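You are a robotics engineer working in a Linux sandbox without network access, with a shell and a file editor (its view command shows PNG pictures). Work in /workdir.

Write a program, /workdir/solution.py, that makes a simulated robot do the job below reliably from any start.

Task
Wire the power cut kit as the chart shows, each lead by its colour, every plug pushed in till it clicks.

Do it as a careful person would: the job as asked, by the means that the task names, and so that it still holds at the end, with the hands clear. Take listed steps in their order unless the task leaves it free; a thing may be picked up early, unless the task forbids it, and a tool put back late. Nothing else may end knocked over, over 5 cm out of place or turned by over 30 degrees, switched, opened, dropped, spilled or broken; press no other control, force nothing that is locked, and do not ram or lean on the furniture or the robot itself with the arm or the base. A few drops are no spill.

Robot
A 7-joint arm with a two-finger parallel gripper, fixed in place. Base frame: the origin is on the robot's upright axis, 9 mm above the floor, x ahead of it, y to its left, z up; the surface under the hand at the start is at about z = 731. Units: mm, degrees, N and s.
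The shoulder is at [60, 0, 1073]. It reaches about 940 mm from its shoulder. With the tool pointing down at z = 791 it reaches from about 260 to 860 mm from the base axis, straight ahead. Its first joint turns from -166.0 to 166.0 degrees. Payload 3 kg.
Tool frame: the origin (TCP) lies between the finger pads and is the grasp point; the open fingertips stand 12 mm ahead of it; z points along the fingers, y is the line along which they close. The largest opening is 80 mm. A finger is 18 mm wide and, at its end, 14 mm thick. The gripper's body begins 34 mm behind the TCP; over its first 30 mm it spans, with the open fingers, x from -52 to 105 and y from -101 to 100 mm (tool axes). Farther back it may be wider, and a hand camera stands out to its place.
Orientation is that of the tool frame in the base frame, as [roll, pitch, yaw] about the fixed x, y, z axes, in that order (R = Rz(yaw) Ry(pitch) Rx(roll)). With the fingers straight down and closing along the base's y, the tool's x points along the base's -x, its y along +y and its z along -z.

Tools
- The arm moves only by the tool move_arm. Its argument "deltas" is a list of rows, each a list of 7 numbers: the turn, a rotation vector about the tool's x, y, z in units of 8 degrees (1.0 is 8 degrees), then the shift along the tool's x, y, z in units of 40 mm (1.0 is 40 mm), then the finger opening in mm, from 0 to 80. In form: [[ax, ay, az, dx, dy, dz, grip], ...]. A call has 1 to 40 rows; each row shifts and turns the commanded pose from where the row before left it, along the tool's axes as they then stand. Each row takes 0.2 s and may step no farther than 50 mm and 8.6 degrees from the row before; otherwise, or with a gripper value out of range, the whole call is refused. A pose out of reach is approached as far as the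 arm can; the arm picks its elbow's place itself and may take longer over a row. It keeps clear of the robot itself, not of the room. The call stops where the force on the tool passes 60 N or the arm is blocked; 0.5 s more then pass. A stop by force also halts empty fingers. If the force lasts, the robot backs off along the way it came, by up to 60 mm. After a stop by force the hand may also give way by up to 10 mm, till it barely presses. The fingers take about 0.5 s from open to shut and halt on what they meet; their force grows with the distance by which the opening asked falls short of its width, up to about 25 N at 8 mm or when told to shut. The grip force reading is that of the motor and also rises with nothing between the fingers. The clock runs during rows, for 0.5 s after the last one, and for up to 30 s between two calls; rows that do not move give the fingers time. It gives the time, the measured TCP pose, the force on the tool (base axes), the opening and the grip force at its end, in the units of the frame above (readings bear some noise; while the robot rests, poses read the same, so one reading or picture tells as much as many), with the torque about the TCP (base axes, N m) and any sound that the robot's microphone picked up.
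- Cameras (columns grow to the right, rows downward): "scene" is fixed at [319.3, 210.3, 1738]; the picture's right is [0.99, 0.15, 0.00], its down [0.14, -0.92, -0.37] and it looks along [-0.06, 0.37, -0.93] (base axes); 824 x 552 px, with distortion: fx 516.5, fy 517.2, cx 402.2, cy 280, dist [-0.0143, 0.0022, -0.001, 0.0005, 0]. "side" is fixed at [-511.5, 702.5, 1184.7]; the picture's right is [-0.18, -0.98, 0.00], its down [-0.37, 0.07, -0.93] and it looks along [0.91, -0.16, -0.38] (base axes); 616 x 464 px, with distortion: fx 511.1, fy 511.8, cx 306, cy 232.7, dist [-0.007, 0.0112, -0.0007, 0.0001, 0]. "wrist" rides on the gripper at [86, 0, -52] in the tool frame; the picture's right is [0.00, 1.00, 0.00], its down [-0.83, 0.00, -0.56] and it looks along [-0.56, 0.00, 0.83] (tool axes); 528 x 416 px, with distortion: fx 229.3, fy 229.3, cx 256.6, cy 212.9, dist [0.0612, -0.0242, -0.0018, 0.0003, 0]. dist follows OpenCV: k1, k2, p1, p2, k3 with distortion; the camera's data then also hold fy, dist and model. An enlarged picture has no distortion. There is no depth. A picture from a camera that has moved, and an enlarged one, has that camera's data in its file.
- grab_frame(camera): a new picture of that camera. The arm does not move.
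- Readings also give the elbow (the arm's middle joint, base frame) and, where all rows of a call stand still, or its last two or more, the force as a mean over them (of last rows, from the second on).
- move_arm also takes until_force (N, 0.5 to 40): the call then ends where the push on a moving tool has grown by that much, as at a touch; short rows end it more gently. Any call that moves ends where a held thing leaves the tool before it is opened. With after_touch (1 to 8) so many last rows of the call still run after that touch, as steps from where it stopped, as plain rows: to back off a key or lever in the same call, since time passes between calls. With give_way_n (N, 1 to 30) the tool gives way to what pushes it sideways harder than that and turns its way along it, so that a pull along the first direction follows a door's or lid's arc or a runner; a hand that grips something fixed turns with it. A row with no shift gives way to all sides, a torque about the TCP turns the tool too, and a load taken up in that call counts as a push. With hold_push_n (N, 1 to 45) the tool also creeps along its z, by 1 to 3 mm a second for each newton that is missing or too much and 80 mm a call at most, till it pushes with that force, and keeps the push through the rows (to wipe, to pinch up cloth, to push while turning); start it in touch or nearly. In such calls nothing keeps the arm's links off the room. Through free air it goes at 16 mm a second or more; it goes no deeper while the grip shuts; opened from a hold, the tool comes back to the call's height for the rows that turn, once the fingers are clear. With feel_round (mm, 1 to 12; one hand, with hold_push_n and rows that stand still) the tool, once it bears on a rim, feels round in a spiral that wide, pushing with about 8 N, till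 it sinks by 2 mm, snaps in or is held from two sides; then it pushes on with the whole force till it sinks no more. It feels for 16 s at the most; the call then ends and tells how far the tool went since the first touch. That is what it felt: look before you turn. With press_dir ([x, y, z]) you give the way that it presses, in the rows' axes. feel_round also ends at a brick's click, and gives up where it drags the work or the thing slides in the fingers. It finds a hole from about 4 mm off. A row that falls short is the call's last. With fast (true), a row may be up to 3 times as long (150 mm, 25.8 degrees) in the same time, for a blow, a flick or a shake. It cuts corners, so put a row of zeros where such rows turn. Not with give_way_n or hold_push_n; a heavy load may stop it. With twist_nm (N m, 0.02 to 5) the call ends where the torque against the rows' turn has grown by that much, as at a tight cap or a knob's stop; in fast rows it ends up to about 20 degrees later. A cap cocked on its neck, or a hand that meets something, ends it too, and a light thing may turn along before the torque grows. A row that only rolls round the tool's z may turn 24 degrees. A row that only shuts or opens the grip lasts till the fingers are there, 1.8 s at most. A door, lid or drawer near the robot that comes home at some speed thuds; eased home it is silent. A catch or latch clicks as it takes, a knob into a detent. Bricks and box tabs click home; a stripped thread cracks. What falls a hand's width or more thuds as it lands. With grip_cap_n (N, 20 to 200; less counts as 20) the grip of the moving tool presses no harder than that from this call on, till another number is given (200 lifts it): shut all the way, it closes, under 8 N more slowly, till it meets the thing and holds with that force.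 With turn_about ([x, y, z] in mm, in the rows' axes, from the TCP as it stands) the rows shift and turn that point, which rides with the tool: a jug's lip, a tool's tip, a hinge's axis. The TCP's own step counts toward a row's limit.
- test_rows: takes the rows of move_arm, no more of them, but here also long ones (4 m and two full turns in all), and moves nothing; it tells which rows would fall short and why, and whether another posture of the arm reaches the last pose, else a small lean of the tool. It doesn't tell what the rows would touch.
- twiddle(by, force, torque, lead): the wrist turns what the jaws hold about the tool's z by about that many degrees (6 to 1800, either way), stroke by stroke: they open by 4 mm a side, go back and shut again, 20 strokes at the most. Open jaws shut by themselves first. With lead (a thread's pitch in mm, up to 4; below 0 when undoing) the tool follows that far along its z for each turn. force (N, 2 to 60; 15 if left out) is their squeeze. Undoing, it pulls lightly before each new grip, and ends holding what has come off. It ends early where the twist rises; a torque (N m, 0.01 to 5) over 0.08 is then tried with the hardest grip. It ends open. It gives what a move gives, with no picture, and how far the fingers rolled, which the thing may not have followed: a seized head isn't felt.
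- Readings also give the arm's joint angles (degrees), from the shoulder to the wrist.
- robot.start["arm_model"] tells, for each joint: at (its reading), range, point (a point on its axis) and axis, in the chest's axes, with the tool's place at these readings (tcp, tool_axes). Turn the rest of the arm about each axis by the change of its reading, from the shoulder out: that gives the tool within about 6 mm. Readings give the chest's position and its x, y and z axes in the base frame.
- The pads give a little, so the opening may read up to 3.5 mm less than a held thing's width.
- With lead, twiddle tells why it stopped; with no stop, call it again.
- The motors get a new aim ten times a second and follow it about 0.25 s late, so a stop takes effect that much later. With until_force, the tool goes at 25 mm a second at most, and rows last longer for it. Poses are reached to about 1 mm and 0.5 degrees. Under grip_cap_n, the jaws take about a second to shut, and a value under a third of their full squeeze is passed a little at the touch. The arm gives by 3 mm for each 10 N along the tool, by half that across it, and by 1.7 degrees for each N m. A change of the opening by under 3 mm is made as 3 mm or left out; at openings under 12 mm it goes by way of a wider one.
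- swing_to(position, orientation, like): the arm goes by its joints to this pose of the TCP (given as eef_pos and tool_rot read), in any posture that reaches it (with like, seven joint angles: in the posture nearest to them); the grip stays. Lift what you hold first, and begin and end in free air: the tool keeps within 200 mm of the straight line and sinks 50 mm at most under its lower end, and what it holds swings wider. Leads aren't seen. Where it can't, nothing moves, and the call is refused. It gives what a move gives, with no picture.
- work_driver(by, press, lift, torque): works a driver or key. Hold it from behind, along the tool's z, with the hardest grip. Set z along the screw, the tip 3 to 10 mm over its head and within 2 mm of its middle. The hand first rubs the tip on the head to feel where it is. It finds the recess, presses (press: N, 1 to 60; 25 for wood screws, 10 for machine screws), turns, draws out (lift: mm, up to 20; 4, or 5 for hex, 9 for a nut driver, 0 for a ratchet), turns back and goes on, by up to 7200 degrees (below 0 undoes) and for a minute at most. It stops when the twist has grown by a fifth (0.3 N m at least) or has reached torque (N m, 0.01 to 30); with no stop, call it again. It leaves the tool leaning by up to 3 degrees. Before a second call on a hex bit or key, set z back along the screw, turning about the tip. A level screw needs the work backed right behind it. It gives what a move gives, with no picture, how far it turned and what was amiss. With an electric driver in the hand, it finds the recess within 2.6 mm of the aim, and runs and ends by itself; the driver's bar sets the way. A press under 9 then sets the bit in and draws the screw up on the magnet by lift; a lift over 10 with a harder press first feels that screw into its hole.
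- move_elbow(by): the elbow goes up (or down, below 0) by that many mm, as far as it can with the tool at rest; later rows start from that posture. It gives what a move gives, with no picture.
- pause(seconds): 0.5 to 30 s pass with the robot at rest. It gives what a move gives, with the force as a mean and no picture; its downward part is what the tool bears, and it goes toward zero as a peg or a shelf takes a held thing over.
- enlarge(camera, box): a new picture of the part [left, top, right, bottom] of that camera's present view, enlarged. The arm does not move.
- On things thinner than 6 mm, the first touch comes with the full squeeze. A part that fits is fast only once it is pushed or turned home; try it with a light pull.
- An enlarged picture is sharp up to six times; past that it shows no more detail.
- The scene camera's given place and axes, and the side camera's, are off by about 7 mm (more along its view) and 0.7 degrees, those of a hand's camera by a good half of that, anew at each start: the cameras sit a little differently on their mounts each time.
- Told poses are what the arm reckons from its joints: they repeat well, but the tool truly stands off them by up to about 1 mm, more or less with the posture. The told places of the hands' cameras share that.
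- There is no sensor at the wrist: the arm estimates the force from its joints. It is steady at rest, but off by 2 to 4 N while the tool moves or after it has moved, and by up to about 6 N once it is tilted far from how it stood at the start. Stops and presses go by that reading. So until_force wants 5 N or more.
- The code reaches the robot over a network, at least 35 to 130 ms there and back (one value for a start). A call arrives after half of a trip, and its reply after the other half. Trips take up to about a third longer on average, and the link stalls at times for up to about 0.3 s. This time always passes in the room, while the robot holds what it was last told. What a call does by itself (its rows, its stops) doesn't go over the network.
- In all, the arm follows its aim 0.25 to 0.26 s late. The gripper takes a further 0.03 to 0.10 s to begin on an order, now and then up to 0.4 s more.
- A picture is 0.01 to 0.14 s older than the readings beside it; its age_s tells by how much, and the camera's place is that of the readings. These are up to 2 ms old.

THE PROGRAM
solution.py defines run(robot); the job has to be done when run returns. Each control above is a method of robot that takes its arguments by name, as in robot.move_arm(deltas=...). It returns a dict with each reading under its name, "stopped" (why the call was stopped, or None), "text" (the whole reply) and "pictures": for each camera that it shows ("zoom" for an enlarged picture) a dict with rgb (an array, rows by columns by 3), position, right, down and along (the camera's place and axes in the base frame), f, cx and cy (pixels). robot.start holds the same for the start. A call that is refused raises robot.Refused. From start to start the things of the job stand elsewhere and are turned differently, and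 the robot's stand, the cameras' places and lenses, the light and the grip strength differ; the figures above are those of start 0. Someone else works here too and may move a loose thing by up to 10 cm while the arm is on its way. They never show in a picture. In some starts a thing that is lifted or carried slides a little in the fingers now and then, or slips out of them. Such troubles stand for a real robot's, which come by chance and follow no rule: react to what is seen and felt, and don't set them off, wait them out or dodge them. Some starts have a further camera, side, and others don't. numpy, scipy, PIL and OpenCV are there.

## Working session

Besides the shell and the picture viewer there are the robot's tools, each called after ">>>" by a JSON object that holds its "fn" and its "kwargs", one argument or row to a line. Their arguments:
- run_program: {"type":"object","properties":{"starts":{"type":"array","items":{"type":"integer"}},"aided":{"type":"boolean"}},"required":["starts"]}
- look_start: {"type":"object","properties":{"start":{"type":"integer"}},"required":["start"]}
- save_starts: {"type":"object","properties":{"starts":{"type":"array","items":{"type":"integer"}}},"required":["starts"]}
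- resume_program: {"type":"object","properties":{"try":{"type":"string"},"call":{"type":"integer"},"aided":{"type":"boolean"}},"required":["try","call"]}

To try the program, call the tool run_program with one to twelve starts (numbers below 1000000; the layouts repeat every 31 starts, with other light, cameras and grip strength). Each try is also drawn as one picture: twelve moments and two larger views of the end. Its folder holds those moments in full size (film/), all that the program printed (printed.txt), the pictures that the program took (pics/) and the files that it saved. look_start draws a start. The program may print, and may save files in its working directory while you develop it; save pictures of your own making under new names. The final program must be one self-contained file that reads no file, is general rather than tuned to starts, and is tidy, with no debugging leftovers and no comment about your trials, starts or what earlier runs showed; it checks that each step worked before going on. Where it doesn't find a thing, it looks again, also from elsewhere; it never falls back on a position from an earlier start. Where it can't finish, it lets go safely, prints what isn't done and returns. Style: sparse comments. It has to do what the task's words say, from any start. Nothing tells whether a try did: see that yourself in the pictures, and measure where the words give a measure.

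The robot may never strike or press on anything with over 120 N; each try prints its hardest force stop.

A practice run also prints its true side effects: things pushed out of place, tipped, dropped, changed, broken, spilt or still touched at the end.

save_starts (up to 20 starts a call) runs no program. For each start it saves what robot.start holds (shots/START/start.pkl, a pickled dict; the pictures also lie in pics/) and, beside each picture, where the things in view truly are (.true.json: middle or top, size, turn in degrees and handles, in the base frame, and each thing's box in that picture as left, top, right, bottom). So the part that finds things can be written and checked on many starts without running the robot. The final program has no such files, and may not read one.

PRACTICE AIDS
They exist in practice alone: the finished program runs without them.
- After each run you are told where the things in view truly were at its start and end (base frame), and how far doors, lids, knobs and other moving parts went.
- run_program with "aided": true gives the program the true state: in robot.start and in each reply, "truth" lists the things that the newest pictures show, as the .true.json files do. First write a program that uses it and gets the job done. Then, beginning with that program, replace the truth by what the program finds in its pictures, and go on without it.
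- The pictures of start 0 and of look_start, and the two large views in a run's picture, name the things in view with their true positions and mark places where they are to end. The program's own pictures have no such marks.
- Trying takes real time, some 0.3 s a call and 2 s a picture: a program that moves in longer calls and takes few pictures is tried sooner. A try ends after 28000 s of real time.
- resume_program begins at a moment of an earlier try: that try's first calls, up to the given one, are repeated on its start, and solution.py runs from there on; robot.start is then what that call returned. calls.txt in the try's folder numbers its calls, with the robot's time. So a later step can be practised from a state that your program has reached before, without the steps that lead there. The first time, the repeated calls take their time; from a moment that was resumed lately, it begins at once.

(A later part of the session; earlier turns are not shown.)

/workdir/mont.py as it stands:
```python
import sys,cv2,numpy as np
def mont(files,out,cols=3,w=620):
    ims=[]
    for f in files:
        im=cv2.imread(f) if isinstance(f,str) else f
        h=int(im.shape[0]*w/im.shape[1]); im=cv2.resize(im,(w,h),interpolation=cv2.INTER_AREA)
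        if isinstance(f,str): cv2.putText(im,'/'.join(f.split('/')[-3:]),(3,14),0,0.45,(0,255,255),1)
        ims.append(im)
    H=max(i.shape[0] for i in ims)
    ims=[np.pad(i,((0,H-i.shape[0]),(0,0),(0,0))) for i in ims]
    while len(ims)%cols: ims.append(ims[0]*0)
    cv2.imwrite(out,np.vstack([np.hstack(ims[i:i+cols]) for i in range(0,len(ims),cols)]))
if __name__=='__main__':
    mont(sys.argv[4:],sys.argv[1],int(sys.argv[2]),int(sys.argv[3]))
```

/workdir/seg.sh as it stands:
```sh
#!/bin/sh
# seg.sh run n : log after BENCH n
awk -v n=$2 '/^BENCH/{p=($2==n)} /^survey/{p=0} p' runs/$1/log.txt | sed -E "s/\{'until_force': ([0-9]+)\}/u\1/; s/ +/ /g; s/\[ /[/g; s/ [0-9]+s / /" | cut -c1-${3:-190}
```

```bash
cd /workdir && cat src/c_leads.py src/d_plan.py
```

```text
# ---------------------------------------------------------------- finding the leads

# Hue, the hue's leeway and the least saturation.
HUES = {"yellow": (48, 14, 0.52), "red": (0, 20, 0.45), "blue": (220, 30, 0.35), "green": (135, 35, 0.3)}


def backdrop(logs, usable, size):
    """The table's smooth colour with the leads left out."""
    weight = usable & (norm(logs - np.median(logs[usable], 0)) < 0.6)
    for leeway in (0.3, 0.18, 0.12, 0.0):
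        stack = np.dstack([logs, np.ones_like(weight)]).astype(np.float32) * (weight[..., None] + np.float32(1e-3))
        small = cv2.GaussianBlur(cv2.resize(stack, None, fx=0.25, fy=0.25, interpolation=cv2.INTER_AREA),
                                 (0, 0), size / 4)
        smooth = cv2.resize(small[..., :3] / small[..., 3:], logs.shape[1::-1])
        weight = usable & (norm(logs - smooth) < leeway)
    return smooth


def paint(view, camera, opening, kit):
    """Gives the view, for each colour, the pixels' depth within its outline and their weight."""
    rays = view.rays(np.indices(view.rgb.shape[1::-1]).T)
    spots, fronts = meet(view.place, rays, 2, 0.0), meet(view.place, rays, 1, 0.0)
    tips = meet(camera.place, rays @ view.axes @ camera.axes.T, 2, 12.0)
    left, right = kit.ends
    clear = ((spots[..., 1] < -3) | (np.maximum(spots, fronts)[..., 0] < left)
             | (np.minimum(spots, fronts)[..., 0] > right))
    clear &= (rays[..., 2] < -0.1) & ((tips[..., 0] > 17) | (abs(tips[..., 1]) < opening / 2 - 5))
    rgb = cv2.GaussianBlur((view.rgb / kit.white).astype(np.float32), (0, 0), 0.6) + 2
    hue, saturation, _ = cv2.split(cv2.cvtColor(rgb, cv2.COLOR_RGB2HSV))
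    masks = {c: (abs(wrap(hue - h)) < leeway) & (saturation > s) for c, (h, leeway, s) in HUES.items()}
    logs = np.log(rgb)
    table = backdrop(logs, clear & (spots[..., 1] > TABLE_EDGE) & (saturation < 0.45), view.focal[0] * 0.06)
    gain, tint = logs - table, table.mean(2, keepdims=True) - table
    greyer = (cv2.GaussianBlur(gain, (0, 0), 0.8) * tint).sum(2) / ((tint ** 2).sum(2) + 0.004) > 0.5
    fringe = ndimage.binary_dilation(masks["blue"] | masks["green"], iterations=3)
    masks["white"] = (saturation < 0.25) & (gain.mean(2) > np.where(greyer & ~fringe, -0.45, 0.15))
    covered = np.any(list(masks.values()), 0)
    view.layers = {}
    for colour, mask in masks.items():
        inner, outer = (cv2.distanceTransform(m.astype(np.uint8), cv2.DIST_L2, 5)
                        for m in (mask | ~clear, ~(mask & clear)))
        depth = np.where(mask, inner - 0.5, 0.5 - np.minimum(outer, 999)) / view.focal[0]
        view.layers[colour] = np.dstack([depth, clear * np.where(covered & ~mask, 0.2, 1)]).astype(np.float32)
    return view


def within(view, colour, points):
    """How many mm the points lie within that colour's outline in the view, and how sure that is."""
    got = sample(view.layers[colour], view.project(points))
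    return got[..., 0] * ((points - view.place) @ view.axes[:, 2]), got[..., 1]


def field(views, colour, points, floor=-4.0):
    """The points' mean depth within that colour's outlines."""
    total, weights = 0.0, 0.0
    for view in views:
        depth, weight = within(view, colour, points)
        total, weights = total + weight * np.clip(depth, floor, 7.5), weights + weight
    return np.where(weights > 1.5, total / (weights + 1e-6), floor)


def carve(views, colour):
    """Points along the middle of the lead of that colour, and its half thickness there."""
    points = lattice(np.arange(-640, 640, 8.0), np.arange(-340, 60, 8.0), np.arange(3.3, 64, 8.0))
    points = points[field(views, colour, points, -14) > -4]
    points = (points[:, None] + lattice(*[(-3, -1, 1, 3)] * 3)).reshape(-1, 3)
    depths = field(views, colour, points, -6)
    points, depths = points[depths > 0.6], depths[depths > 0.6]
    merits = (depths - 0.012 * points[:, 2]).astype(np.float32)
    wins = np.zeros(len(points))
    for view in views:
        depth, weight = within(view, colour, points)
        seen = (depth > 0.7) & (weight > 0.9)
        u, v = view.project(points[seen]).round().astype(int).T
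        best = np.zeros(view.rgb.shape[:2], np.float32)
        np.maximum.at(best, (v, u), merits[seen])
        wins[seen] += merits[seen] > cv2.dilate(best, np.ones((3, 3)))[v, u] - 0.25
    return points[wins > 1], depths[wins > 1]


@dataclass
class Plug:
    """A plug's body: its axes are its width, the way it points and its height."""
    colour: str
    place: np.ndarray
    yaw: float
    pitch: float = 0.0
    roll: float = 0.0
    width: float = 13.0
    length: float = 25.0
    height: float = 11.6
    misfit: float = 0.0

    @property
    def axes(self):
        return turn(Z, self.yaw) @ turn(X, self.pitch) @ turn(Y, self.roll)

    def points(self, corners):
        return self.place + corners * [self.width, self.length, self.height] / 2 @ self.axes.T


EDGES = np.concatenate([np.roll(lattice((-0.7, 0.7), (-1, 1), (-1, 1)), k, 1) for k in range(3)]
                       + [lattice((-1, 1), (0,), (-1, 1))])


def fit_plug(views, plug):
    """Fits the body's box to its outlines."""
    def posed(v):
        return Plug(plug.colour, v[:3], *v[3:9])

    def misfit(v):
        points = posed(v).points(EDGES)
        parts = [(within(view, plug.colour, points[rim])[0] - v[9] * 230 / view.focal[0]) * weight
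                 for view, rim, weight in rims]
        prior = (v[2:] - [v[8] / 2, v[3], 0, 0, *PLUG_SIZE, 0]) / [1.0, 1, 4, 3, *spread, 0.5]
        return np.r_[2 * np.arctan(np.concatenate(parts) / 2), prior]

    spread = (1.5, 1.0, 0.4) if plug.colour == "green" else (0.2, 0.5, 0.2)
    guess = np.r_[plug.place, plug.yaw, plug.pitch, plug.roll, *PLUG_SIZE, 0]
    for _ in range(2):
        plug, rims = posed(guess), []
        for view in views:
            facing = (abs(EDGES) == 1) & (EDGES * ((view.place - plug.points(EDGES)) @ plug.axes) > 0)
            rim = facing.sum(1) == 1
            weight = within(view, plug.colour, plug.points(EDGES[rim] * 1.2))[1]
            weight *= within(view, plug.colour, plug.points(EDGES[rim]))[1]
            if weight.sum() > 3:
                rims.append((view, rim, weight / np.hypot(0.3, 0.4 * norm(plug.place - view.place) / view.focal[0])))
        if len(rims) < 2:
            return replace(plug, misfit=np.inf)
        solved = least_squares(misfit, guess, jac=lambda v: slopes(misfit, v, [0.3] * 3 + [2] * 3 + [0.3] * 4),
                               max_nfev=12)
        guess = solved.x
    if abs(guess[4] + 1) < 5.5 and guess[2] < 8.2:
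        guess[[2, 4]] = PLUG_SIZE[2] / 2, 0
    return replace(posed(guess), misfit=abs(solved.fun[:-8]).sum() / sum(r[2].sum() for r in rims))


def slopes(function, at, steps):
    return np.transpose([(function(at + s) - function(at - s)) / (2 * s.sum()) for s in np.diag(steps)])


def find_plugs(views, colour, points, depths, count):
    """Fits plugs to the thickest places of a carved lead."""
    plugs, depths = [], depths.copy()
    while len(plugs) < count and len(depths) and depths.max() > 3.8:
        thick = (norm(points - points[depths.argmax()]) < 13) & (depths > 0.8 * depths.max())
        place = points[thick].mean(0)
        yaws = np.arange(-180, 180, 6)
        ways = np.array([turn(Z, yaw) @ Y for yaw in yaws])
        along = field(views, colour, place + ways[:, None] * np.array([-28, -23, -18, -14, -9, 9, 21, 26])[:, None])
        yaw = yaws[(along[:, :6].sum(1) + 2 * along[:, 5] - 0.3 * along[:, 6:].sum(1)).argmax()]
        plugs.append(fit_plug(views, Plug(colour, place, yaw)))
        offset = (points - place) @ turn(Z, yaw)
        depths[norm(offset / [13, 24, 30]) < 1] = 0
    return plugs


def trace(plug, points):
    """Follows the cord from the plug: its points, each with its heading and distance to the plug."""
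    way = -plug.axes[:, 1]
    line = [plug.place + 12 * way, plug.place + 20 * way]
    for _ in range(45):
        for step in (8, 14, 20, 28, 36):
            near = norm((points - line[-1] - step * way) * [1, 1, 0.6]) < 3 + 0.4 * step
            near &= (points - line[-1]) @ way > 3
            if near.any():
                line.append(points[near].mean(0))
                way = unit(line[-1] - line[-3])
                break
    lengths = np.cumsum(norm(np.diff(line, axis=0)))
    return [(p, heading(a - b), s) for a, p, b, s in zip(line, line[1:], line[2:], lengths)]


class Bench:
    """The leads as a set of views shows them."""

    def __init__(self, views, kit, seated):
        self.views, self.kit = views, kit
        self.cords, self.loose, self.seated = {}, {}, {}
        for colour, names in CHART.items():
            points, depths = carve(views, colour)
            depths[points[:, 1] < TABLE_EDGE - 12 + 0.3 * points[:, 2]] = 0
            free = [name for name in names if name not in seated]
            for name in set(names) - set(free):
                self.seated[name] = Plug(colour, kit.seat(name), 0.0)
                depths[norm(points - kit.seat(name)) < 28] = 0
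            plugs = find_plugs(views, colour, points, depths, len(free))
            self.cords[colour] = points
            self.loose.update(self.assign(plugs, free, points))
        for colour, points in self.cords.items():
            keep = cKDTree(points).query_ball_point(points, 16, return_length=True) > 3
            for plug in self.loose.values():
                pin = plug.place + 17 * plug.axes[:, 1]
                keep &= norm((points - plug.place)[:, :2]) > 14 if plug.colour == colour else True
                keep &= norm(points - pin) > 6 if colour == "white" else True
            self.cords[colour] = points[keep]
        self.hidden = set(SOCKETS) - set(self.plugs)
        self.infer_hidden_plugs()

    @property
    def plugs(self):
        return {**self.seated, **self.loose}

    @staticmethod
    def assign(plugs, names, cord):
        """Pairs a lead's plugs with its sockets: the hub's USB plug is wider, else left goes to left."""
        def leftness(plug):
            loop = cord[norm(cord - plug.place) < 220].mean(0) - plug.place
            return unit(loop) @ plug.axes[:, 0] + (0.3 * (plug.width - 13) if plug.colour == "green" else 0)

        if len(plugs) == 1 and leftness(plugs[0]) < 0:
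            names = names[::-1]
        return zip(names, sorted(plugs, key=leftness, reverse=True))

    def infer_hidden_plugs(self):
        """A plug that is not seen is taken to lie at the far end of its cord."""
        for colour, names in CHART.items():
            points = self.cords[colour]
            for name, mate in permutations(names):
                if name in self.hidden and mate not in self.hidden and len(points) > 30:
                    tree = cKDTree(points)
                    far = dijkstra(tree.sparse_distance_matrix(tree, 36), indices=tree.query(self.plugs[mate].place)[1])
                    end = points[np.where(np.isfinite(far), far, 0).argmax()]
                    end, before = (points[norm(points - end) < radius].mean(0) for radius in (12, 50))
                    way = unit((end - before) * [1, 1, 0])
                    self.loose[name] = Plug(colour, end + 16 * way, heading(way), misfit=np.inf)

    def line(self, colour):
        runs = [np.array([p.place + 20 * p.axes[:, 1], p.place] + [q for q, _, _ in trace(p, self.cords[colour])])
                for p in self.plugs.values() if p.colour == colour]
        return np.concatenate([np.linspace(r[:-1], r[1:], 12).reshape(-1, 3) for r in runs] + [np.zeros((0, 3))])

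    @cached_property
    def crossings(self):
        """For each upper and lower colour, the places where the one lies over the other."""
        lines, found = {colour: self.line(colour) for colour in COLOURS}, {}
        for a, b in combinations(COLOURS, 2):
            gaps, nearest = cKDTree(lines[b][:, :2]).query(lines[a][:, :2])
            on_a, on_b = lines[a][gaps < 2], lines[b][nearest[gaps < 2]]
            tops = np.maximum(on_a, on_b)
            votes = field(self.views, a, tops) - field(self.views, b, tops) + (on_a - on_b)[:, 2]
            close = norm(tops[:, None] - tops) < 15
            votes = close @ votes / close.sum(1)
            found[a, b], found[b, a] = tops[votes > 1], tops[votes < -1]
        return found


# ---------------------------------------------------------------- choosing what to do

def hand_boxes(opening):
    """Pads, fingers, body, its front box, camera and wrist, as low and high corners."""
    gap = opening / 2
    return np.array([[[-9, -gap - 14, -5], [9, gap + 14, 12]],
                     [[-10, -gap - 25, -34], [10, gap + 25, -5]],
                     [[-22, -101, -100], [22, 101, -34]],
                     [[-52, -25, -80], [0, 25, -44]],
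                     [[70, -14, -83], [96, 14, -49]],
                     [[-45, -45, -200], [45, 45, -100]]])


def hand_front(axes):
    """How far the hand reaches from its TCP toward the devices."""
    return (hand_boxes(30) * axes[1]).max(1).sum(1).max()


@dataclass
class Grip:
    """A way to take hold of a lead, and its plug as it lies once the fingers have shut."""
    place: np.ndarray
    yaw: float
    tilt: float
    opening: float
    plug: Plug
    cost: float
    along: float = 0.0

    @property
    def on_cord(self):
        return self.along > 0

    def carried(self, place, yaw):
        """The hand's place, yaw and tilt that bring the plug there, level."""
        offset = (self.place - self.plug.place) @ self.plug.axes
        return place + turn(Z, yaw) @ offset, self.yaw + wrap(yaw - self.plug.yaw), self.tilt - self.plug.pitch


def make_grip(plug, pivot, yaw, skew, tilt, offset, opening, cost, along=0.0):
    place = pivot + turn(Z, skew) @ (plug.place - pivot)
    if along:
        place[2] = pivot[2] + offset[2] - 8
    shut = replace(plug, place=place, yaw=plug.yaw + skew, roll=0.0)
    yaw = wrap(yaw + skew - 45) + 45
    return Grip(pivot + turn(Z, yaw) @ offset, yaw, tilt, opening, shut, cost, along)


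def plugging_grips(plug):
    """Grips on the body's rear half that leave room to push the plug home."""
    pivot, tilt = plug.place - 5 * plug.axes[:, 1], TILT + min(plug.pitch, 0) / 2
    width = 16.5 if plug.colour == "green" and plug.width > 12.5 else 13
    for skew, gap in lattice((0, -6, 6, -12, 12, -18, 18), (12, 8, 5)):
        yield make_grip(plug, pivot, plug.yaw, skew, tilt, [0, -7, 9.7], width + gap + 0.25 * abs(skew),
                        abs(skew) + (12 - gap) * 2 + 5 * abs(plug.pitch))


def moving_grips(plug, cord):
    """Grips that are good enough to lay the plug elsewhere: on its top, or on its cord."""
    plug = replace(plug, pitch=0.0)
    for flip, skew, tilt, gap in lattice((0, 180), (0, -15, 15, -30, 30), (0, 12), (12, 6)):
        yield make_grip(plug, plug.place, plug.yaw + flip, skew, tilt, [0, -0.2 * tilt, 11 + 0.1 * tilt],
                        plug.width + 2 + gap + 0.3 * abs(skew), abs(skew) + 0.2 * flip + 12 - gap)
    for point, yaw, along in cord[1:16] + cord[16:32:2]:
        for flip, skew, tilt in lattice((0, 180), (0, -20, 20, -40, 40), (0, 15)):
            rise = max(12.5 + 0.1 * tilt - point[2], 6)
            yield make_grip(plug, point, yaw + flip, skew, tilt, [0, -0.1 * tilt, rise], 13 + 0.3 * abs(skew),
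                            10 + 0.7 * along + 0.4 * abs(skew) + 0.2 * flip + 0.3 * tilt, along)


class Surroundings:
    """What is in the way of work on one loose plug."""

    def __init__(self, bench, name):
        self.plug = plug = bench.loose[name]
        self.socket = bench.kit.sockets[name]
        self.side = 1 if name == CHART[plug.colour][0] else -1
        mate = CHART[plug.colour][self.side > 0]
        self.mate, self.anchored = bench.plugs.get(mate), mate in bench.seated
        own = bench.cords[plug.colour]
        self.cord = trace(plug, own)
        near = cKDTree([plug.place, plug.place - 20 * plug.axes[:, 1]] + [p for p, _, _ in self.cord])
        others = [p for p in bench.plugs.values() if p is not plug]
        self.hard = np.array([p.place + s * p.axes[:, 1] for p in others for s in (-7, 0, 7)] + [999 * Y])
        ends = [p.place + s * p.axes[:, 1] for p in others for s in (-22, -16, 15, 20)]
        gaps, index = near.query(own)
        returning = (gaps > 12) | ((index > 14) & (norm(own - plug.place) < 60))
        soft = np.concatenate([p for c, p in bench.cords.items() if c != plug.colour] + [own[returning], ends + [999 * Y]])
        self.soft = np.concatenate([soft] + [soft[soft[:, 2] > drop] - drop * Z for drop in range(8, 60, 8)])
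        self.footprint = cKDTree(np.r_[soft, self.hard][:, :2])
        self.hitch, self.hitch_along, self.hitch_cost = self.find_hitch(bench, bench.kit.sockets[mate])

    def find_hitch(self, bench, other_socket):
        """Where the cord last passes under a finished lead, how far along, and how much that hinders."""
        busy = {plug.colour for plug in bench.loose.values()}
        hitches = [(min(self.cord, key=lambda c: norm((c[0] - place)[:2]))[2], place)
                   for colour in COLOURS if colour not in busy and self.cord
                   for place in bench.crossings[colour, self.plug.colour]]
        hitches = [(along, place) for along, place in hitches if along < (240 if self.anchored else 150)]
        if not hitches:
            return None, 0.0, 0.0
        along, place = max(hitches, key=lambda h: h[0])
        way = sum(norm((place + 35 * Y - socket)[:2]) for socket in (self.socket, other_socket))
        return place, along, 20 + np.clip(2 * (way - SHORTEST_CORD), 0, 300)

    def room(self, place, yaw, tilt, opening):
        """The hand's least distance to hard things, and its pads' to other cords."""
        axes, boxes = hand(yaw, tilt), hand_boxes(opening)

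        def distance(points, parts):
            points = (points[norm(points - place) < 150] - place) @ axes
            beyond = abs(points[:, None] - parts.mean(1)) - np.ptp(parts, axis=1) / 2
            return (norm(np.maximum(beyond, 0)) + np.minimum(beyond.max(2), 0)).min(initial=99)

        return min(-place[1] - hand_front(axes) - 2, distance(self.hard, boxes) - 7), distance(self.soft, boxes[:1]) - 1.5

    def crowding(self, place, yaw, tilt, opening):
        """The cost of standing there: cords may be brushed aside at need, hard things may not be touched."""
        if not YAW_RANGE[0] < yaw < YAW_RANGE[1]:
            return np.inf
        hard, soft = self.room(place, yaw, tilt, opening)
        return 8 * max(5 - min(hard, soft), 0) + (120 - 15 * soft) * (soft < 0) if hard > 0 else np.inf

    @cached_property
    def covered(self):
        offset = (self.soft - self.plug.place) @ self.plug.axes
        return ((abs(offset[:, 0]) < 6) & (abs(offset[:, 1]) < 21) & (offset[:, 2] > 3)).sum() > 1

    def usable(self, grips):
        rated = [replace(g, cost=g.cost + self.crowding(g.place, g.yaw, g.tilt, g.opening)
                         + self.hitch_cost * (g.along <= self.hitch_along) + 200 * (self.covered and not g.on_cord))
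                 for g in grips if g.place[1] > TABLE_EDGE - 40 and (g.on_cord or self.plug.misfit < np.inf)]
        return sorted((g for g in rated if g.cost < np.inf), key=lambda g: g.cost)

    def slack(self, grip, places):
        """How much cord is to spare between a seated mate and the hand at these places."""
        if not self.anchored or not self.cord:
            return np.inf
        tail = self.mate.place - 22 * Y
        end, _, traced = self.cord[-1]
        left = np.clip(traced + norm(end - tail), SHORTEST_CORD, 1.1 * SHORTEST_CORD) - grip.along
        return max(0.9 * left - 10, norm(grip.place - tail)) - norm(places - tail)

    @cached_property
    def spots(self):
        """Costs, places and yaws for laying the plug down: best in the open and facing the devices."""
        xs = self.plug.place[0] + np.arange(-216, 217, 12)
        spots = lattice(xs, np.arange(-186, -53, 12), [6.0], (0, -30, 30, -60, 60, wrap(self.plug.yaw)))
        places, yaws = spots[:, :3], spots[:, 3]
        free = self.footprint.query(places[:, :2] - [0, 4])[0]
        costs = (0.15 * norm(places - self.plug.place) + 0.1 * norm(places - self.socket + 85 * Y) + 0.5 * abs(yaws)
                 + 0.3 * abs(places[:, 1] + 95) + 0.35 * np.clip(46 - free, 0, 30) ** 2
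                 + np.maximum(abs(places[:, 0]) - 380, 0)
                 + 5 * np.maximum(30 + 1.4 * np.minimum(abs(yaws), 65) + places[:, 1], 0))
        if self.mate is not None:
            apart = self.side * (self.mate.place[0] - places[:, 0])
            costs += 0.6 * np.maximum(50 - apart, 0) + np.maximum(norm(places - self.mate.place) - 240, 0)
        return costs, places, yaws

    def resting_place(self, grip):
        """The cost of the best new place for the plug, and the hand's pose there with its height on the way."""
        costs, places, yaws = self.spots
        hands, hand_yaws, tilt = grip.carried(places, yaws)
        fit = ((hands[:, 1] > TABLE_EDGE - (35 if self.anchored else 10)) & (hands[:, 1] < -50)
               & (norm(places - self.plug.place) + abs(wrap(yaws - self.plug.yaw)) > 35)
               & (hand_yaws > YAW_RANGE[0]) & (hand_yaws < YAW_RANGE[1]) & (self.slack(grip, hands) > 0))
        heights = np.full(len(costs), min(60 + 0.15 * grip.along, 75))
        if grip.on_cord:
            costs = costs + 4 * np.maximum(abs(hand_yaws - grip.yaw) - max(90 - 0.5 * grip.along, 30), 0)
        if self.hitch is not None and grip.along > self.hitch_along:
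            # A plug slides out from under other cords only if it is drawn low and straight.
            paths = np.linspace(grip.place, hands, 12)[3:, :, :2]
            open_way = self.footprint.query(paths)[0].min(0) > 15
            heights[open_way] = grip.place[2] + 5
            costs = (costs + 3 * np.maximum(grip.along + 40 - norm(hands - self.hitch), 0) + 200 * ~open_way
                     + 120 * (1 - unit(hands - grip.place) @ unit(grip.place - self.plug.place)))
        elif self.hitch is not None:
            costs = costs + 250
        for i in np.flatnonzero(fit)[costs[fit].argsort()][:120]:
            if self.crowding(hands[i], hand_yaws[i], tilt, grip.opening) < 32:
                return costs[i], (hands[i], hand_yaws[i], tilt, heights[i])
        return np.inf, None

    def detour(self):
        """A way round by the table's edge, so that a mate that is dragged along stays off the finished leads."""
        if self.anchored or self.mate is None or norm(self.mate.place - self.socket) < 320:
            return []
        y = np.clip(-330 - 1.8 * self.mate.place[1], -185, -90)
        return [(x, y) for x in np.linspace(self.plug.place[0], self.socket[0], 5)[1::3]]

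    def choices(self):
        """(cost, kind, grip, where to lay the plug down or None to plug it in) for the best few grips."""
        found = [(g.cost, "plug in", g, None) for g in self.usable(plugging_grips(self.plug))[:5]]
        counts = Counter()
        for grip in self.usable(moving_grips(self.plug, self.cord)):
            kind = f"pull {grip.along // 60}" if grip.on_cord else "lift"
            counts[kind] += 1
            cost, pose = self.resting_place(grip) if counts[kind] < 9 else (np.inf, None)
            if pose:
                found.append((100 + grip.cost + 0.5 * cost, kind, grip, pose))
        return found


def finished_arc(kit, colour):
    """About where that lead will lie once it is plugged in."""
    left, right = (kit.sockets[name][0] for name in CHART[colour])
    angles = np.linspace(0, np.pi, 60)
    depth = 35 + 0.37 * np.sqrt(max((SHORTEST_CORD + 25) ** 2 - (right - left) ** 2, 0))
    across = np.sign(np.cos(angles)) * abs(np.cos(angles)) ** 0.75
    return np.c_[(left + right + (right - left) * across) / 2, -depth * np.sin(angles) ** 0.75].astype(np.float32)


def hindrance(bench, first, later):
    """How much it hinders the later lead if the first one is plugged in before it."""
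    under, over = len(bench.crossings[later, first]), len(bench.crossings[first, later])
    arc = finished_arc(bench.kit, first)

    def depth(place):
        return cv2.pointPolygonTest(arc, (float(place[0]), min(float(place[1]), -40.0)), True)

    names = [name for name in CHART[later] if name in bench.loose]
    depths = np.array([depth(bench.loose[name].place) for name in names])
    homes = {name: depth(bench.kit.sockets[name]) > 0 for name in CHART[later]}
    fenced = sum(d > 0 and not homes[name] for d, name in zip(depths, names))
    return (220 * under / max(under + over, 1) + 90 * np.clip((38 - abs(depths)) / 20, 0, 1).sum()
            + fenced * (40 if any(homes.values()) else 200))


def lead_costs(bench):
    """For each unfinished lead, the least hindrance of any order that begins with it."""
    colours = [c for c in COLOURS if any(name in bench.loose for name in CHART[c])]
    pairs = {pair: hindrance(bench, *pair) for pair in permutations(colours, 2)}
    totals = [(sum(pairs[pair] for pair in combinations(order, 2)), order) for order in permutations(colours)]
    return {c: min(total for total, order in totals if order[0] == c) for c in colours}


def end_cost(near):
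    """Less for a lead's second plug, and for a first one that will not cross its own cord."""
    if near.anchored:
        return -120
    if near.mate is None:
        return 150
    apart = near.side * (near.mate.place[0] - near.socket[0])
    return 0.15 * abs(apart - 150) + np.clip(4 * (50 - apart), 0, 250)
```

```bash
cd /workdir && python3 summ.py 019 && cp solution.py v/dev019.py && cp -r src v/src019
```

```text
1>  1:wL+ 2:wR+ 3:yR+ 4:yL+ 5:bR+ 6:bL+ 7:rR+ 8:rL+ 9:gL+ 10:gR--+ chk10 OK 594s
7>  1:gR+ 2:gL+ 3:bR+ 4:bLC26 5:bL+ 6:rR+ 7:rL+ 8:yL+ 9:yRC16 10:yR+ 11:wRC18 12:wLD35 13:wL+ 14:wR!moved 15:wR!moved 16:wRT!thud 17:wRD66 18:wR+ chk10 OK 918s
10>  1:wL+ 2:wR+ 3:gR+ 4:gL+ 5:bR!snag 6:bR+ 7:yL+ 8:bL+ 9:yR+ 10:rRC16 11:rL+ 12:rR+ chk10 OK 667s
11>  1:wR+ 2:gL+ 3:gR+ 4:wLC61 5:wL+ 6:rR+ 7:rL+ 8:yL+ 9:yR+ 10:bR+ 11:bL+ chk10 OK 633s
12>  1:wL+ 2:wR+ 3:yL+ 4:yR+ 5:gR-+ 6:gL+ 7:bRC78 8:bRD53 9:bL+ 10:bR+ 11:rR+ 12:rLC16 13:rL+ chk10 OK 696s
15>  1:wL+ 2:wR+ 3:bL+ 4:bR+ 5:yR+ 6:gL+ 7:gR+ 8:yLC43 9:rRT 10:rR+ 11:yL+ 12:rL+ chk10 OK 655s
16>  1:yR+ 2:yL+ 3:bL+ 4:bR+ 5:gR+ 6:gL+ 7:rR+ 8:rL+ 9:wLD41 10:wL+ 11:wRD74 12:wRT 13:wR+ chk10 OK 682s
19>  1:gL+ 2:gR+~ 3:rR+ 4:rL+~ 5:yLC177 6:yLD67 7:wLD33 8:wL+~ 9:wR+ 10:yLT 11:yL+ 12:yRD126 13:yR+ 14:bR!short!snag!short!snag 15:bRT!moved~ 16:bRT 17:bL+(v19,10) 18:bRC199 19:bRC26 20:bR+ chk10 OK 1083s
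```

View /workdir/runs/019_start19/film.png

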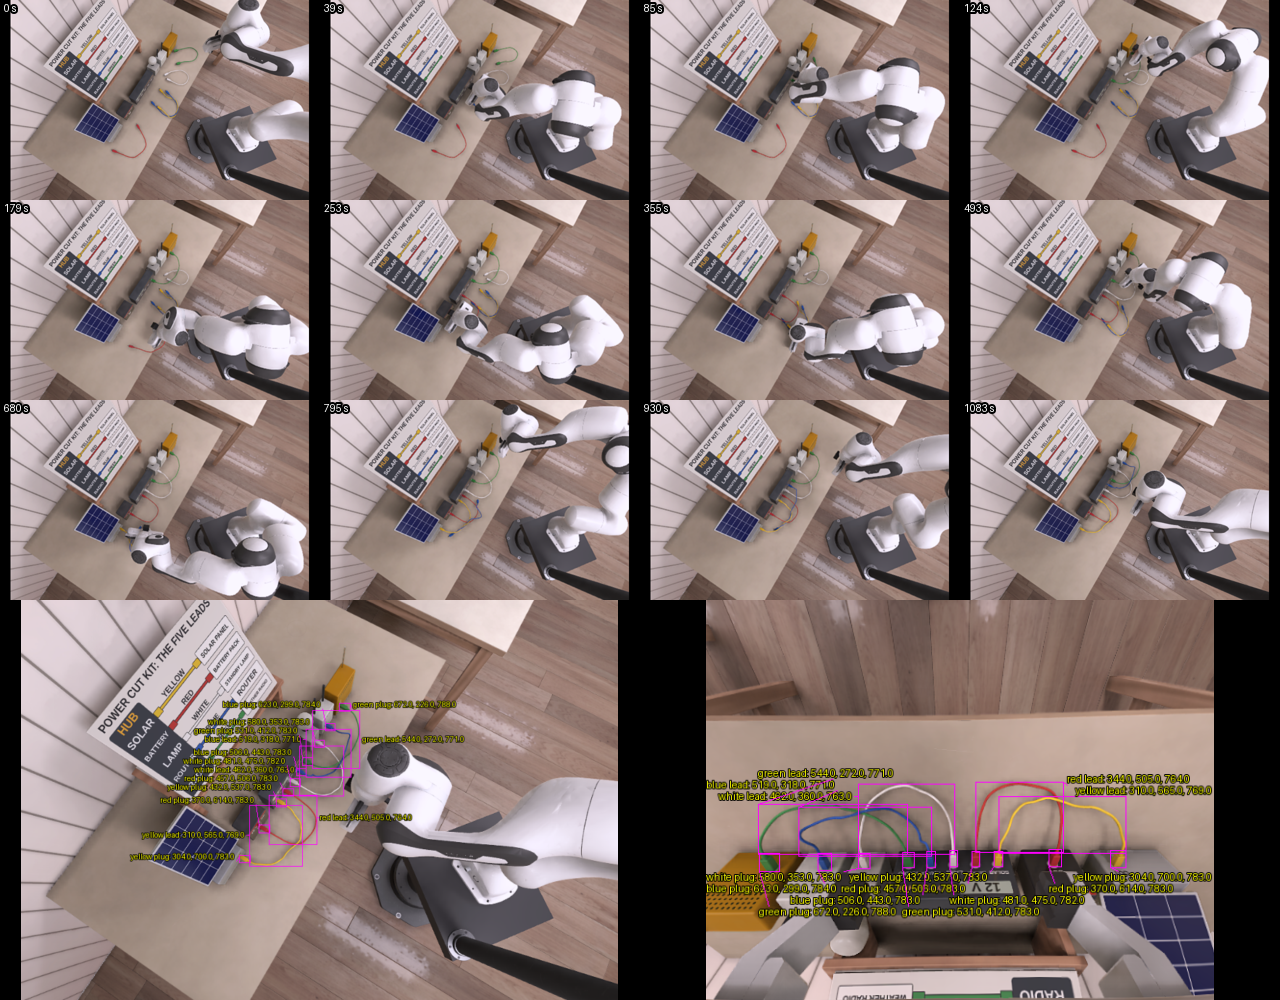

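```bash
cd /workdir && for n in 14 15 16; do ./seg.sh 019_start7 $n; done | cut -c1-260; echo ------; ./seg.sh 019_start10 5 | cut -c1-260; echo -----; for n in 14 15; do ./seg.sh 019_start19 $n; done | cut -c1-300
```

```text
BENCH 14 9 views 1 loose 9 seated
choose
CHOSE standby lamp white [186.5 -159.2 5.8] yaw -83 pitch 0 roll -2 w 12.6 mis 0.51 | grip [174.6 -160.7 15.4] yaw -83 tilt 29 o 18 cost 26 
take
 #499 14 [176. -160.3 84.6] y-82.9 t29.0 F [-1. -1.2 1.3] o 18.1 J59,31,-14,-42 
PRINT the white plug has moved
let_go
 #501 2 u9 [164. -170.6 99.9] y-82.6 t29.2 F [-0.6 -0.5 1.3] o 18.1 J60,27,-14,-43 
BENCH 15 9 views 1 loose 9 seated
choose
CHOSE standby lamp white [186.2 -159.1 5.8] yaw -83 pitch 0 roll 1 w 12.6 mis 0.58 | grip [174.3 -160.5 15.4] yaw -83 tilt 29 o 18 cost 29 
take
 #523 14 [173.4 -160.9 85. ] y-83.2 t29.0 F [-0.1 -2. 1. ] o 17.8 J49,30,-3,-49 
PRINT the white plug has moved
let_go
 #525 2 u9 [163.6 -170.5 99.9] y-83.1 t29.0 F [1.3 -0.9 1.3] o 17.8 J49,27,-3,-49 
BENCH 16 9 views 1 loose 9 seated
choose
CHOSE standby lamp white [186.8 -159.1 5.8] yaw -82 pitch 0 roll -1 w 12.5 mis 0.56 | grip [186.8 -159.1 16.8] yaw -82 tilt 0 o 21 cost 7 REST [174.8 -174. 17. ] 0 H60
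take
 #547 14 [187. -159.6 85.3] y-82.1 t-0.0 F [0.3 -0.8 2.6] o 20.7 J22,32,18,-16 
ABOVE shift [1.5 -0.6 -0. ]
 #549 2 u9 [185.8 -161.2 24.9] y-82.0 t0.2 F [-0.6 -1.6 1.1] o 20.7 J23,40,16,-21 
 #550 5 u9 [186.3 -160.6 17.1] y-82.0 t-0.2 F [-0. -2.3 1.5] o 20.7 J23,41,16,-21 
 #551 1 [186.2 -160.6 17.1] y-82.0 t-0.2 F [0.1 -2.2 1.6] o 10.7 J23,41,16,-21 
lay_down
 #552 2 u14 [186.3 -160.7 60.4] y-82.0 t-0.2 F [0.6 -1.6 -0.5] o 10.7 J22,36,18,-18 
 #553 11 u14 [174.5 -174.4 60.2] y-0.3 t0.2 F [0.2 -0.2 1.1] o 11.1 J7,38,33,-34 
 #554 2 u9 [174.9 -174.2 18.1] y-0.1 t-0.1 F [-0.4 -0.9 1.9] o 11.1 J10,43,29,-37 
let_go
 #555 1 [174.8 -174.4 18.2] y-0.1 t-0.1 F [-0.3 -0.8 2. ] o 19.2 J10,43,29,-37 
 #556 3 u9 [174.8 -181.9 99.7] y-0.1 t0.0 F [0.7 -0.9 1. ] o 19.2 J4,32,36,-30 heard: thud
------
BENCH 5 9 views 6 loose 4 seated
choose
CHOSE router blue [32.9 -63.2 5.8] yaw -10 pitch 0 roll -6 w 12.5 mis 0.59 | grip [30.7 -75. 15.4] yaw -10 tilt 29 o 18 cost 64 h52/26 
take
 #210 11 [28.4 -74.3 85.5] y-10.2 t28.9 F [-0.3 -1.5 2.5] o 17.7 J16,38,16,-71 
ABOVE shift [0.3 -0. -0. ]
 #212 2 u9 [30.4 -74.3 23.5] y-10.2 t28.9 F [0.6 -0.6 2.2] o 17.7 J20,47,11,-82 
 #213 5 u9 [31.1 -75.3 15.3] y-10.2 t28.9 F [0.3 0. 2.2] o 17.7 J21,48,10,-84 
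 #214 1 [31. -75.3 15.4] y-10.2 t28.9 F [0.2 0.1 2.3] o 11.6 J21,48,10,-84 
plug_in router
 #215 2 u14 [31.2 -75.7 68.4] y-10.2 t28.9 F [-0.8 -0. 1.3] o 11.6 J16,41,15,-75 
 #216 3 u14 [65.7 -149.3 68.5] y-3.4 t29.4 F [-1.2 4.6 0.9] o 11.3 J15,34,8,-100 STOP 
PRINT the lead caught on something
lay_down
 #217 1 u14 [66.2 -149.8 59.6] y-3.3 t29.3 F [-1.5 3.1 1.4] o 11.3 J14,36,9,-104 
 #218 2 u14 [56.5 -103.8 59.1] y0.2 t28.6 F [-1.2 -1.6 2. ] o 11.3 J13,40,13,-75 
 #219 2 u9 [56.9 -103.9 15.6] y0.1 t28.6 F [-0.7 -0.2 1.7] o 11.3 J22,46,2,-85 
let_go
 #220 1 [56.6 -103.8 15.6] y0.2 t28.6 F [0.9 -0.3 1.7] o 19.4 J22,46,2,-85 
 #221 3 u9 [56.5 -122.8 98.4] y0.2 t28.6 F [-1.1 -0.1 1.1] o 19.4 J9,32,16,-69 
-----
BENCH 14 9 views 2 loose 8 seated
choose
CHOSE router blue [-61.6 -135.9 10.3] yaw -119 pitch -8 roll 6 w 12.5 mis 0.50 | grip [-72.8 -132.1 20.7] yaw -101 tilt 25 o 30 cost 399 h110/320 
take
 #506 14 [-70.1 -132.6 84.6] y-100.9 t25.3 F [-1.5 0.3 -1. ] o 29.1 J115,44,-54,19 
ABOVE shift [0.2 0.4 0.1]
 #508 2 u9 [-70.6 -133.7 28. ] y-100.9 t25.3 F [-1.4 -0.2 -0.1] o 29.1 J115,54,-52,29 
 #509 4 u9 [-73.3 -132.6 20.3] y-101.5 t25.0 F [-1.5 -0.1 0.3] o 29.1 J114,55,-51,30 
 #510 1 [-73.4 -132.6 20.4] y-101.5 t25.0 F [-1.1 -0.1 0.4] o 11.7 J114,55,-51,30 
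plug_in router
 #511 2 u14 [-72.9 -132.4 68.2] y-101.5 t25.0 F [-2.8 -1.5 -2. ] o 11.7 J117,50,-56,26 
 #512 14 u14 [9. -185.2 68.4] y-0.2 t33.0 F [-2.1 1. -0.7] o 11.7 J94,31,-41,-13 
 #513 5 u14 [31.1 -184.4 69.9] y-0.3 t32.6 F [-2.6 3. -1.2] o 11.7 J78,26,-27,-2 out of reach, approached as far as the arm can: row 1 (row 1: joint 6 at its end (1 is at the shoulder); shor
PRINT the lead caught on something
lay_down
 #514 1 u14 [30.9 -184.4 65.7] y-0.3 t32.6 F [-2.1 0.7 1. ] o 11.7 J78,27,-26,-3 out of reach, approached as far as the arm can: row 1 (row 1: joint 6 at its end (1 is at the shoulder); shor
PRINT the lead caught on something
 #515 1 u14 [30.9 -184.4 65.8] y-0.3 t32.6 F [-2.3 0.8 0.9] o 11.7 J78,27,-26,-3 
 #516 14 u14 [-72.3 -131.9 66.3] y-101.0 t25.3 F [-1.8 -1.4 0.4] o 11.7 J125,62,-65,42 
 #517 2 u9 [-72.3 -132.4 21.5] y-101.0 t25.3 F [0. -0.1 0.1] o 11.7 J123,66,-61,45 
let_go
 #518 1 [-72. -132.3 21.6] y-101.5 t25.3 F [-1.2 -1.2 -0.6] o 19.5 J122,66,-61,45 
 #519 3 u9 [-81.5 -139.7 100.6] y-101.5 t25.2 F [-2.3 0.6 -1.9] o 19.5 J129,60,-69,40 
BENCH 15 9 views 2 loose 8 seated
choose
CHOSE router blue [-19.8 -104.4 9.7] yaw -75 pitch -1 roll 4 w 12.5 mis 0.79 | grip [-19.8 -104.4 20.7] yaw -60 tilt 0 o 25 cost 203 REST [-151.8 -186. 17. ] 0 H60
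take
 #541 11 [-19.3 -103.6 84.9] y-59.6 t-0.0 F [-2.4 -0.1 0.6] o 24.9 J103,36,-50,45 
PRINT the blue plug has moved
let_go
 #543 2 u9 [-18.5 -111.8 99.9] y-59.6 t-0.0 F [-0.1 1.5 -1.2] o 24.9 J105,33,-52,43 
```

```bash
cd /workdir && cat seg.sh summ.py maps.py
```

```text
#!/bin/sh
# seg.sh run n : log after BENCH n
awk -v n=$2 '/^BENCH/{p=($2==n)} /^survey/{p=0} p' runs/$1/log.txt | sed -E "s/\{'until_force': ([0-9]+)\}/u\1/; s/ +/ /g; s/\[ /[/g; s/ [0-9]+s / /" | cut -c1-${3:-190}
# summ.py 016 ... : one line per try
import sys,glob,re
AB={'solar panel':'yL','hub solar':'yR','battery pack':'rL','hub battery':'rR','hub lamp':'wL','standby lamp':'wR','hub router':'bL','router':'bR','hub radio':'gL','weather radio':'gR'}
for r in sys.argv[1:]:
  for d in sorted(glob.glob(f'runs/{r}*' if '_' not in r else f'runs/{r}'),key=lambda d:int(d.split('start')[1])):
    out=[]; n=0; t=''
    for l in open(d+'/log.txt'):
        if l.startswith('BENCH'):
            n=l.split()[1]
            if l.split()[2]!='9': out.append('(v%s,%s)'%(l.split()[2],int(l.split()[4])+int(l.split()[6])))
        if l.startswith('CHOSE'):
            nm=re.match(r'CHOSE (.*?) (yellow|red|white|blue|green) ',l).group(1); c=re.search(r'CORD(\d+)',l)
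            out.append(' %s:%s%s'%(n,AB[nm],('D' if re.search(r' H[123]\d',l) else 'C')+c.group(1) if c else 'T' if 'REST' in l else ''))
        if l.startswith('PUSH'): out.append('+' if 'True' in l else '-')
        if 'pop' in l: out.append('!POP')
        if 'thud' in l: out.append('!thud')
        if 'passed its limit' in l: out.append('!FORCE')
        if l.startswith('CHECKED'): out.append(' chk'+l.split()[1])
        if 'SWING' in l: out.append('~')
        elif l.startswith('   #'): t=l.split()[1]
        if 'out of reach' in l and out and out[-1]!='!short': out.append('!short')
        if l.startswith('PRINT'):
            m=l[6:].strip()
            for k,v in {'did not go':'!nogo','caught':'!snag','slipped':'!slip','has moved':'!moved','not between':'!empty','met something':'!met','sits badly':'!bad','no other place':'!noplace','blocked':'!blocked','All ten':' OK'}.items():
                if k in m: m=v
            out.append(m if m[0] in '! ' else ' <'+m+'>')
    print(d.split('start')[1]+'>',''.join(out),t)
from off import *
# maps.py rundir n n n
fs=[]; d=None
for a in sys.argv[1:]:
    if not a.isdigit(): d=a
    else: fs.append(f'runs/{d}/bench{int(a):02d}.pkl')
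fs=fs or sorted(glob.glob(f'runs/{d}/bench*.pkl'))
import os; fs=[f for f in fs if os.path.exists(f)]
mont([savedmap(f) for f in fs],'v/a.jpg',2 if len(fs)<9 else 3,800 if len(fs)<9 else 620)
```

```bash
cd /workdir && python3 maps.py 019_start7 11 12 13 14 16 17 18 && ./seg.sh 019_start7 17; ls runs/019_start7/pics | wc -l; ls runs/019_start7/pics | tail -5; grep -n "" runs/019_start7/calls.txt | sed -n 498,503p | cut -c1-200
```

```text
BENCH 17 9 views 1 loose 9 seated
choose
CHOSE standby lamp white [158.1 -141.2 8.6] yaw -39 pitch 1 roll -4 w 12.3 mis 0.91 | grip [103. -193.2 12.5] yaw -60 tilt 0 o 13 cost 57 CORD66 h8/20 REST [52. -237. 14.] -21 H17
take
 #578 13 [102.3 -194.3 83. ] y-59.7 t-0.2 F [-0.2 -1.3 0.6] o 12.6 J19,28,27,-23 
ABOVE shift [1.4 -0.5 -0.1]
 #580 2 u9 [103.9 -196.6 18.4] y-59.7 t-0.2 F [0.6 -0.8 2. ] o 12.6 J23,36,21,-28 
 #581 4 u9 [103.1 -194. 12.4] y-59.7 t-0.2 F [0.5 -0.2 2.5] o 12.6 J24,37,21,-29 
 #582 1 [104. -194.1 12.4] y-59.7 t0.1 F [0.6 -1.1 2.3] o 2.6 J24,37,20,-29 
lay_down
 #583 1 u14 [103.7 -193.8 17.9] y-59.7 t0.2 F [0.1 -0.9 1.7] o 2.6 J24,36,21,-29 
 #584 6 u14 [52.2 -236.6 17.8] y-21.0 t0.3 F [-0.1 -0.3 1.3] o 2.6 J19,34,28,-40 
 #585 1 u9 [52.2 -236.6 15.2] y-20.5 t0.3 F [-0.2 -0.2 1.2] o 2.6 J19,34,28,-41 
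let_go
 #586 1 [52.2 -236.6 15.2] y-20.5 t0.3 F [-0.3 -0.4 1.2] o 13.7 J19,34,28,-41 
 #587 3 u9 [52.3 -244.7 99.7] y-20.6 t0.3 F [0.7 -1.3 0.3] o 13.3 J10,21,40,-27 
406
701_zoom.png
703_zoom.json
703_zoom.png
705_zoom.json
705_zoom.png
498:498 719.7 s test_rows
499:499 723.1 s move_arm
500:500 723.2 s enlarge
501:501 725.4 s move_arm
502:502 725.6 s test_rows
503:503 728.6 s move_arm
```

View /workdir/v/a.jpg

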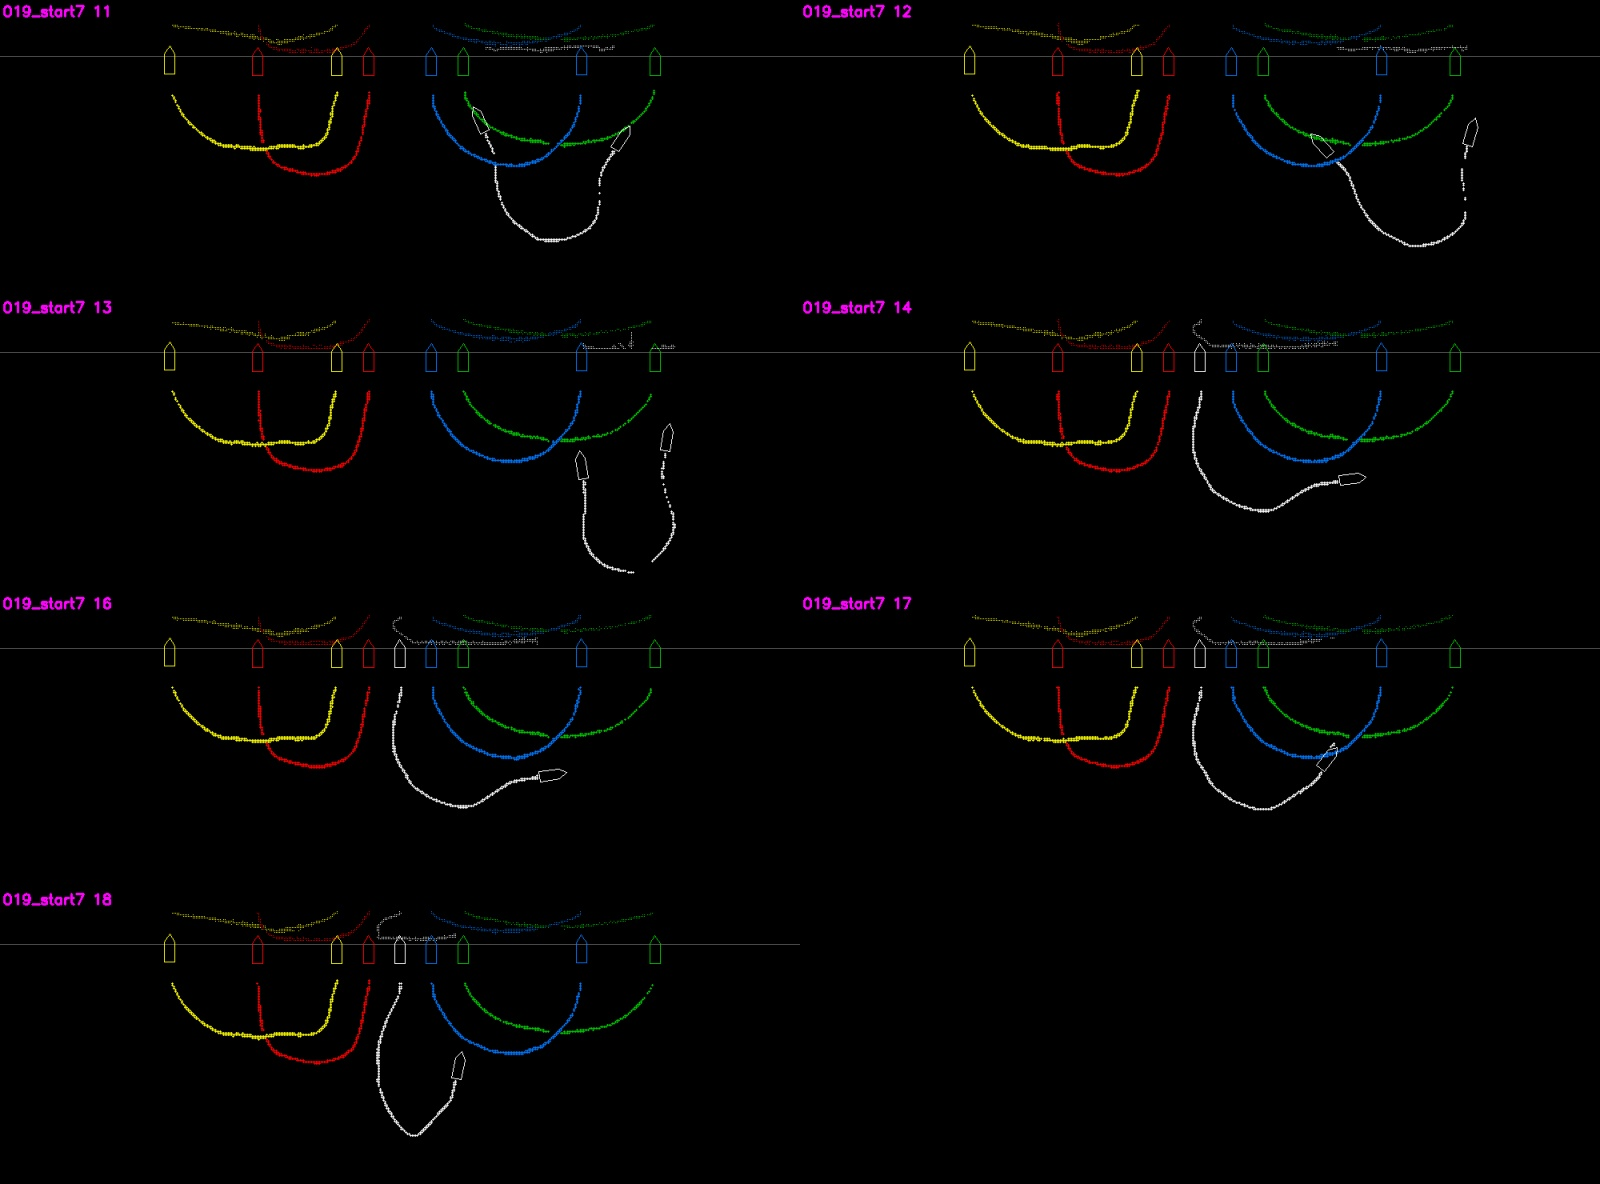

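```bash
cd /workdir && cat off.py | head -70; ls runs/019_start7/pics | grep zoom.png | tail -22 | tr '\n' ' '
```

```text
import glob,pickle,json,sys,time
exec(''.join(open(f).read() for f in sorted(glob.glob('/workdir/src/[a-z]_*.py'))))
from mont import mont
np.set_printoptions(precision=2,suppress=True,linewidth=200)
def mkview(d):
    v=View.__new__(View); v.__dict__.update(d); return v
def loadrun(f):
    D=pickle.load(open(f,'rb')); arm=Arm.__new__(Arm); arm.__dict__.update(D['arm']); arm.wide=mkview(D['wide'])
    for k in ('hub','sock','survey'): D[k]=[mkview(d).settle(arm.mount,arm.origin,arm.axes) for d in D[k]]
    return arm,D
def true_plugs(arm,truth):
    out=[]
    for t in truth:
        if 'plug' in t['name']:
            g=turn(Z,t['yaw'])@Y@arm.axes
            if g[1]<0: g=-g
            out.append((t['name'].split()[0],(np.array(t['centre'])-arm.origin)@arm.axes,g,t['size']))
    return out
PAL=dict(yellow=(0,255,255),red=(0,0,255),white=(255,255,255),blue=(255,120,0),green=(0,200,0))
def drawmap(cords,plugs,label='',truth=(),k=1.0):
    im=np.zeros((int(370*k),int(1000*k),3),np.uint8)
    P=lambda p:(int((p[0]+500)*k),int((70-p[1])*k))
    cv2.line(im,P((-500,0)),P((500,0)),(90,90,90))
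    for c,L in cords.items():
        for p in L: cv2.circle(im,P(p),1,PAL[c],-1); cv2.circle(im,P((p[0],p[2]+4)),0,PAL[c],-1)
    for p in plugs:
        q=p.points(np.array([[-1,-1,0],[-1,1,0],[0,1.8,0],[1,1,0],[1,-1,0]]))
        cv2.polylines(im,[np.array([P(a) for a in q])],True,PAL[p.colour])
    cv2.putText(im,label,(3,20),0,.6,(255,0,255),2)
    return im
def loadbench(f,analyse=True):
    D=pickle.load(open(f,'rb')); arm=Arm.__new__(Arm); arm.__dict__.update(D['arm']); arm.wide=mkview(D['wide'])
    kit=Kit(**D['kit']); vs=[]
    for d in D['views']:
        d['rgb']=cv2.imdecode(d['rgb'],1); v=mkview(d); vs.append(paint(v,arm.camera(),80,kit) if analyse else v)
    return arm,kit,vs,D
def savedmap(f,k=1.0):
    D=pickle.load(open(f,'rb'))
    P=[Plug(**p) for p in D['loose'].values()]+[Plug([c for c in CHART if n in CHART[c]][0],D['kit']['sockets'][n]-12*Y,0) for n in D['seated']]
    return drawmap(D['cords'],P,f.split('/')[-2]+' '+f[-6:-4],k=k)
300_zoom.png 339_zoom.png 377_zoom.png 409_zoom.png 447_zoom.png 479_zoom.png 511_zoom.png 551_zoom.png 576_zoom.png 600_zoom.png 632_zoom.png 664_zoom.png 687_zoom.png 689_zoom.png 691_zoom.png 693_zoom.png 695_zoom.png 697_zoom.png 699_zoom.png 701_zoom.png 703_zoom.png 705_zoom.png 
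```

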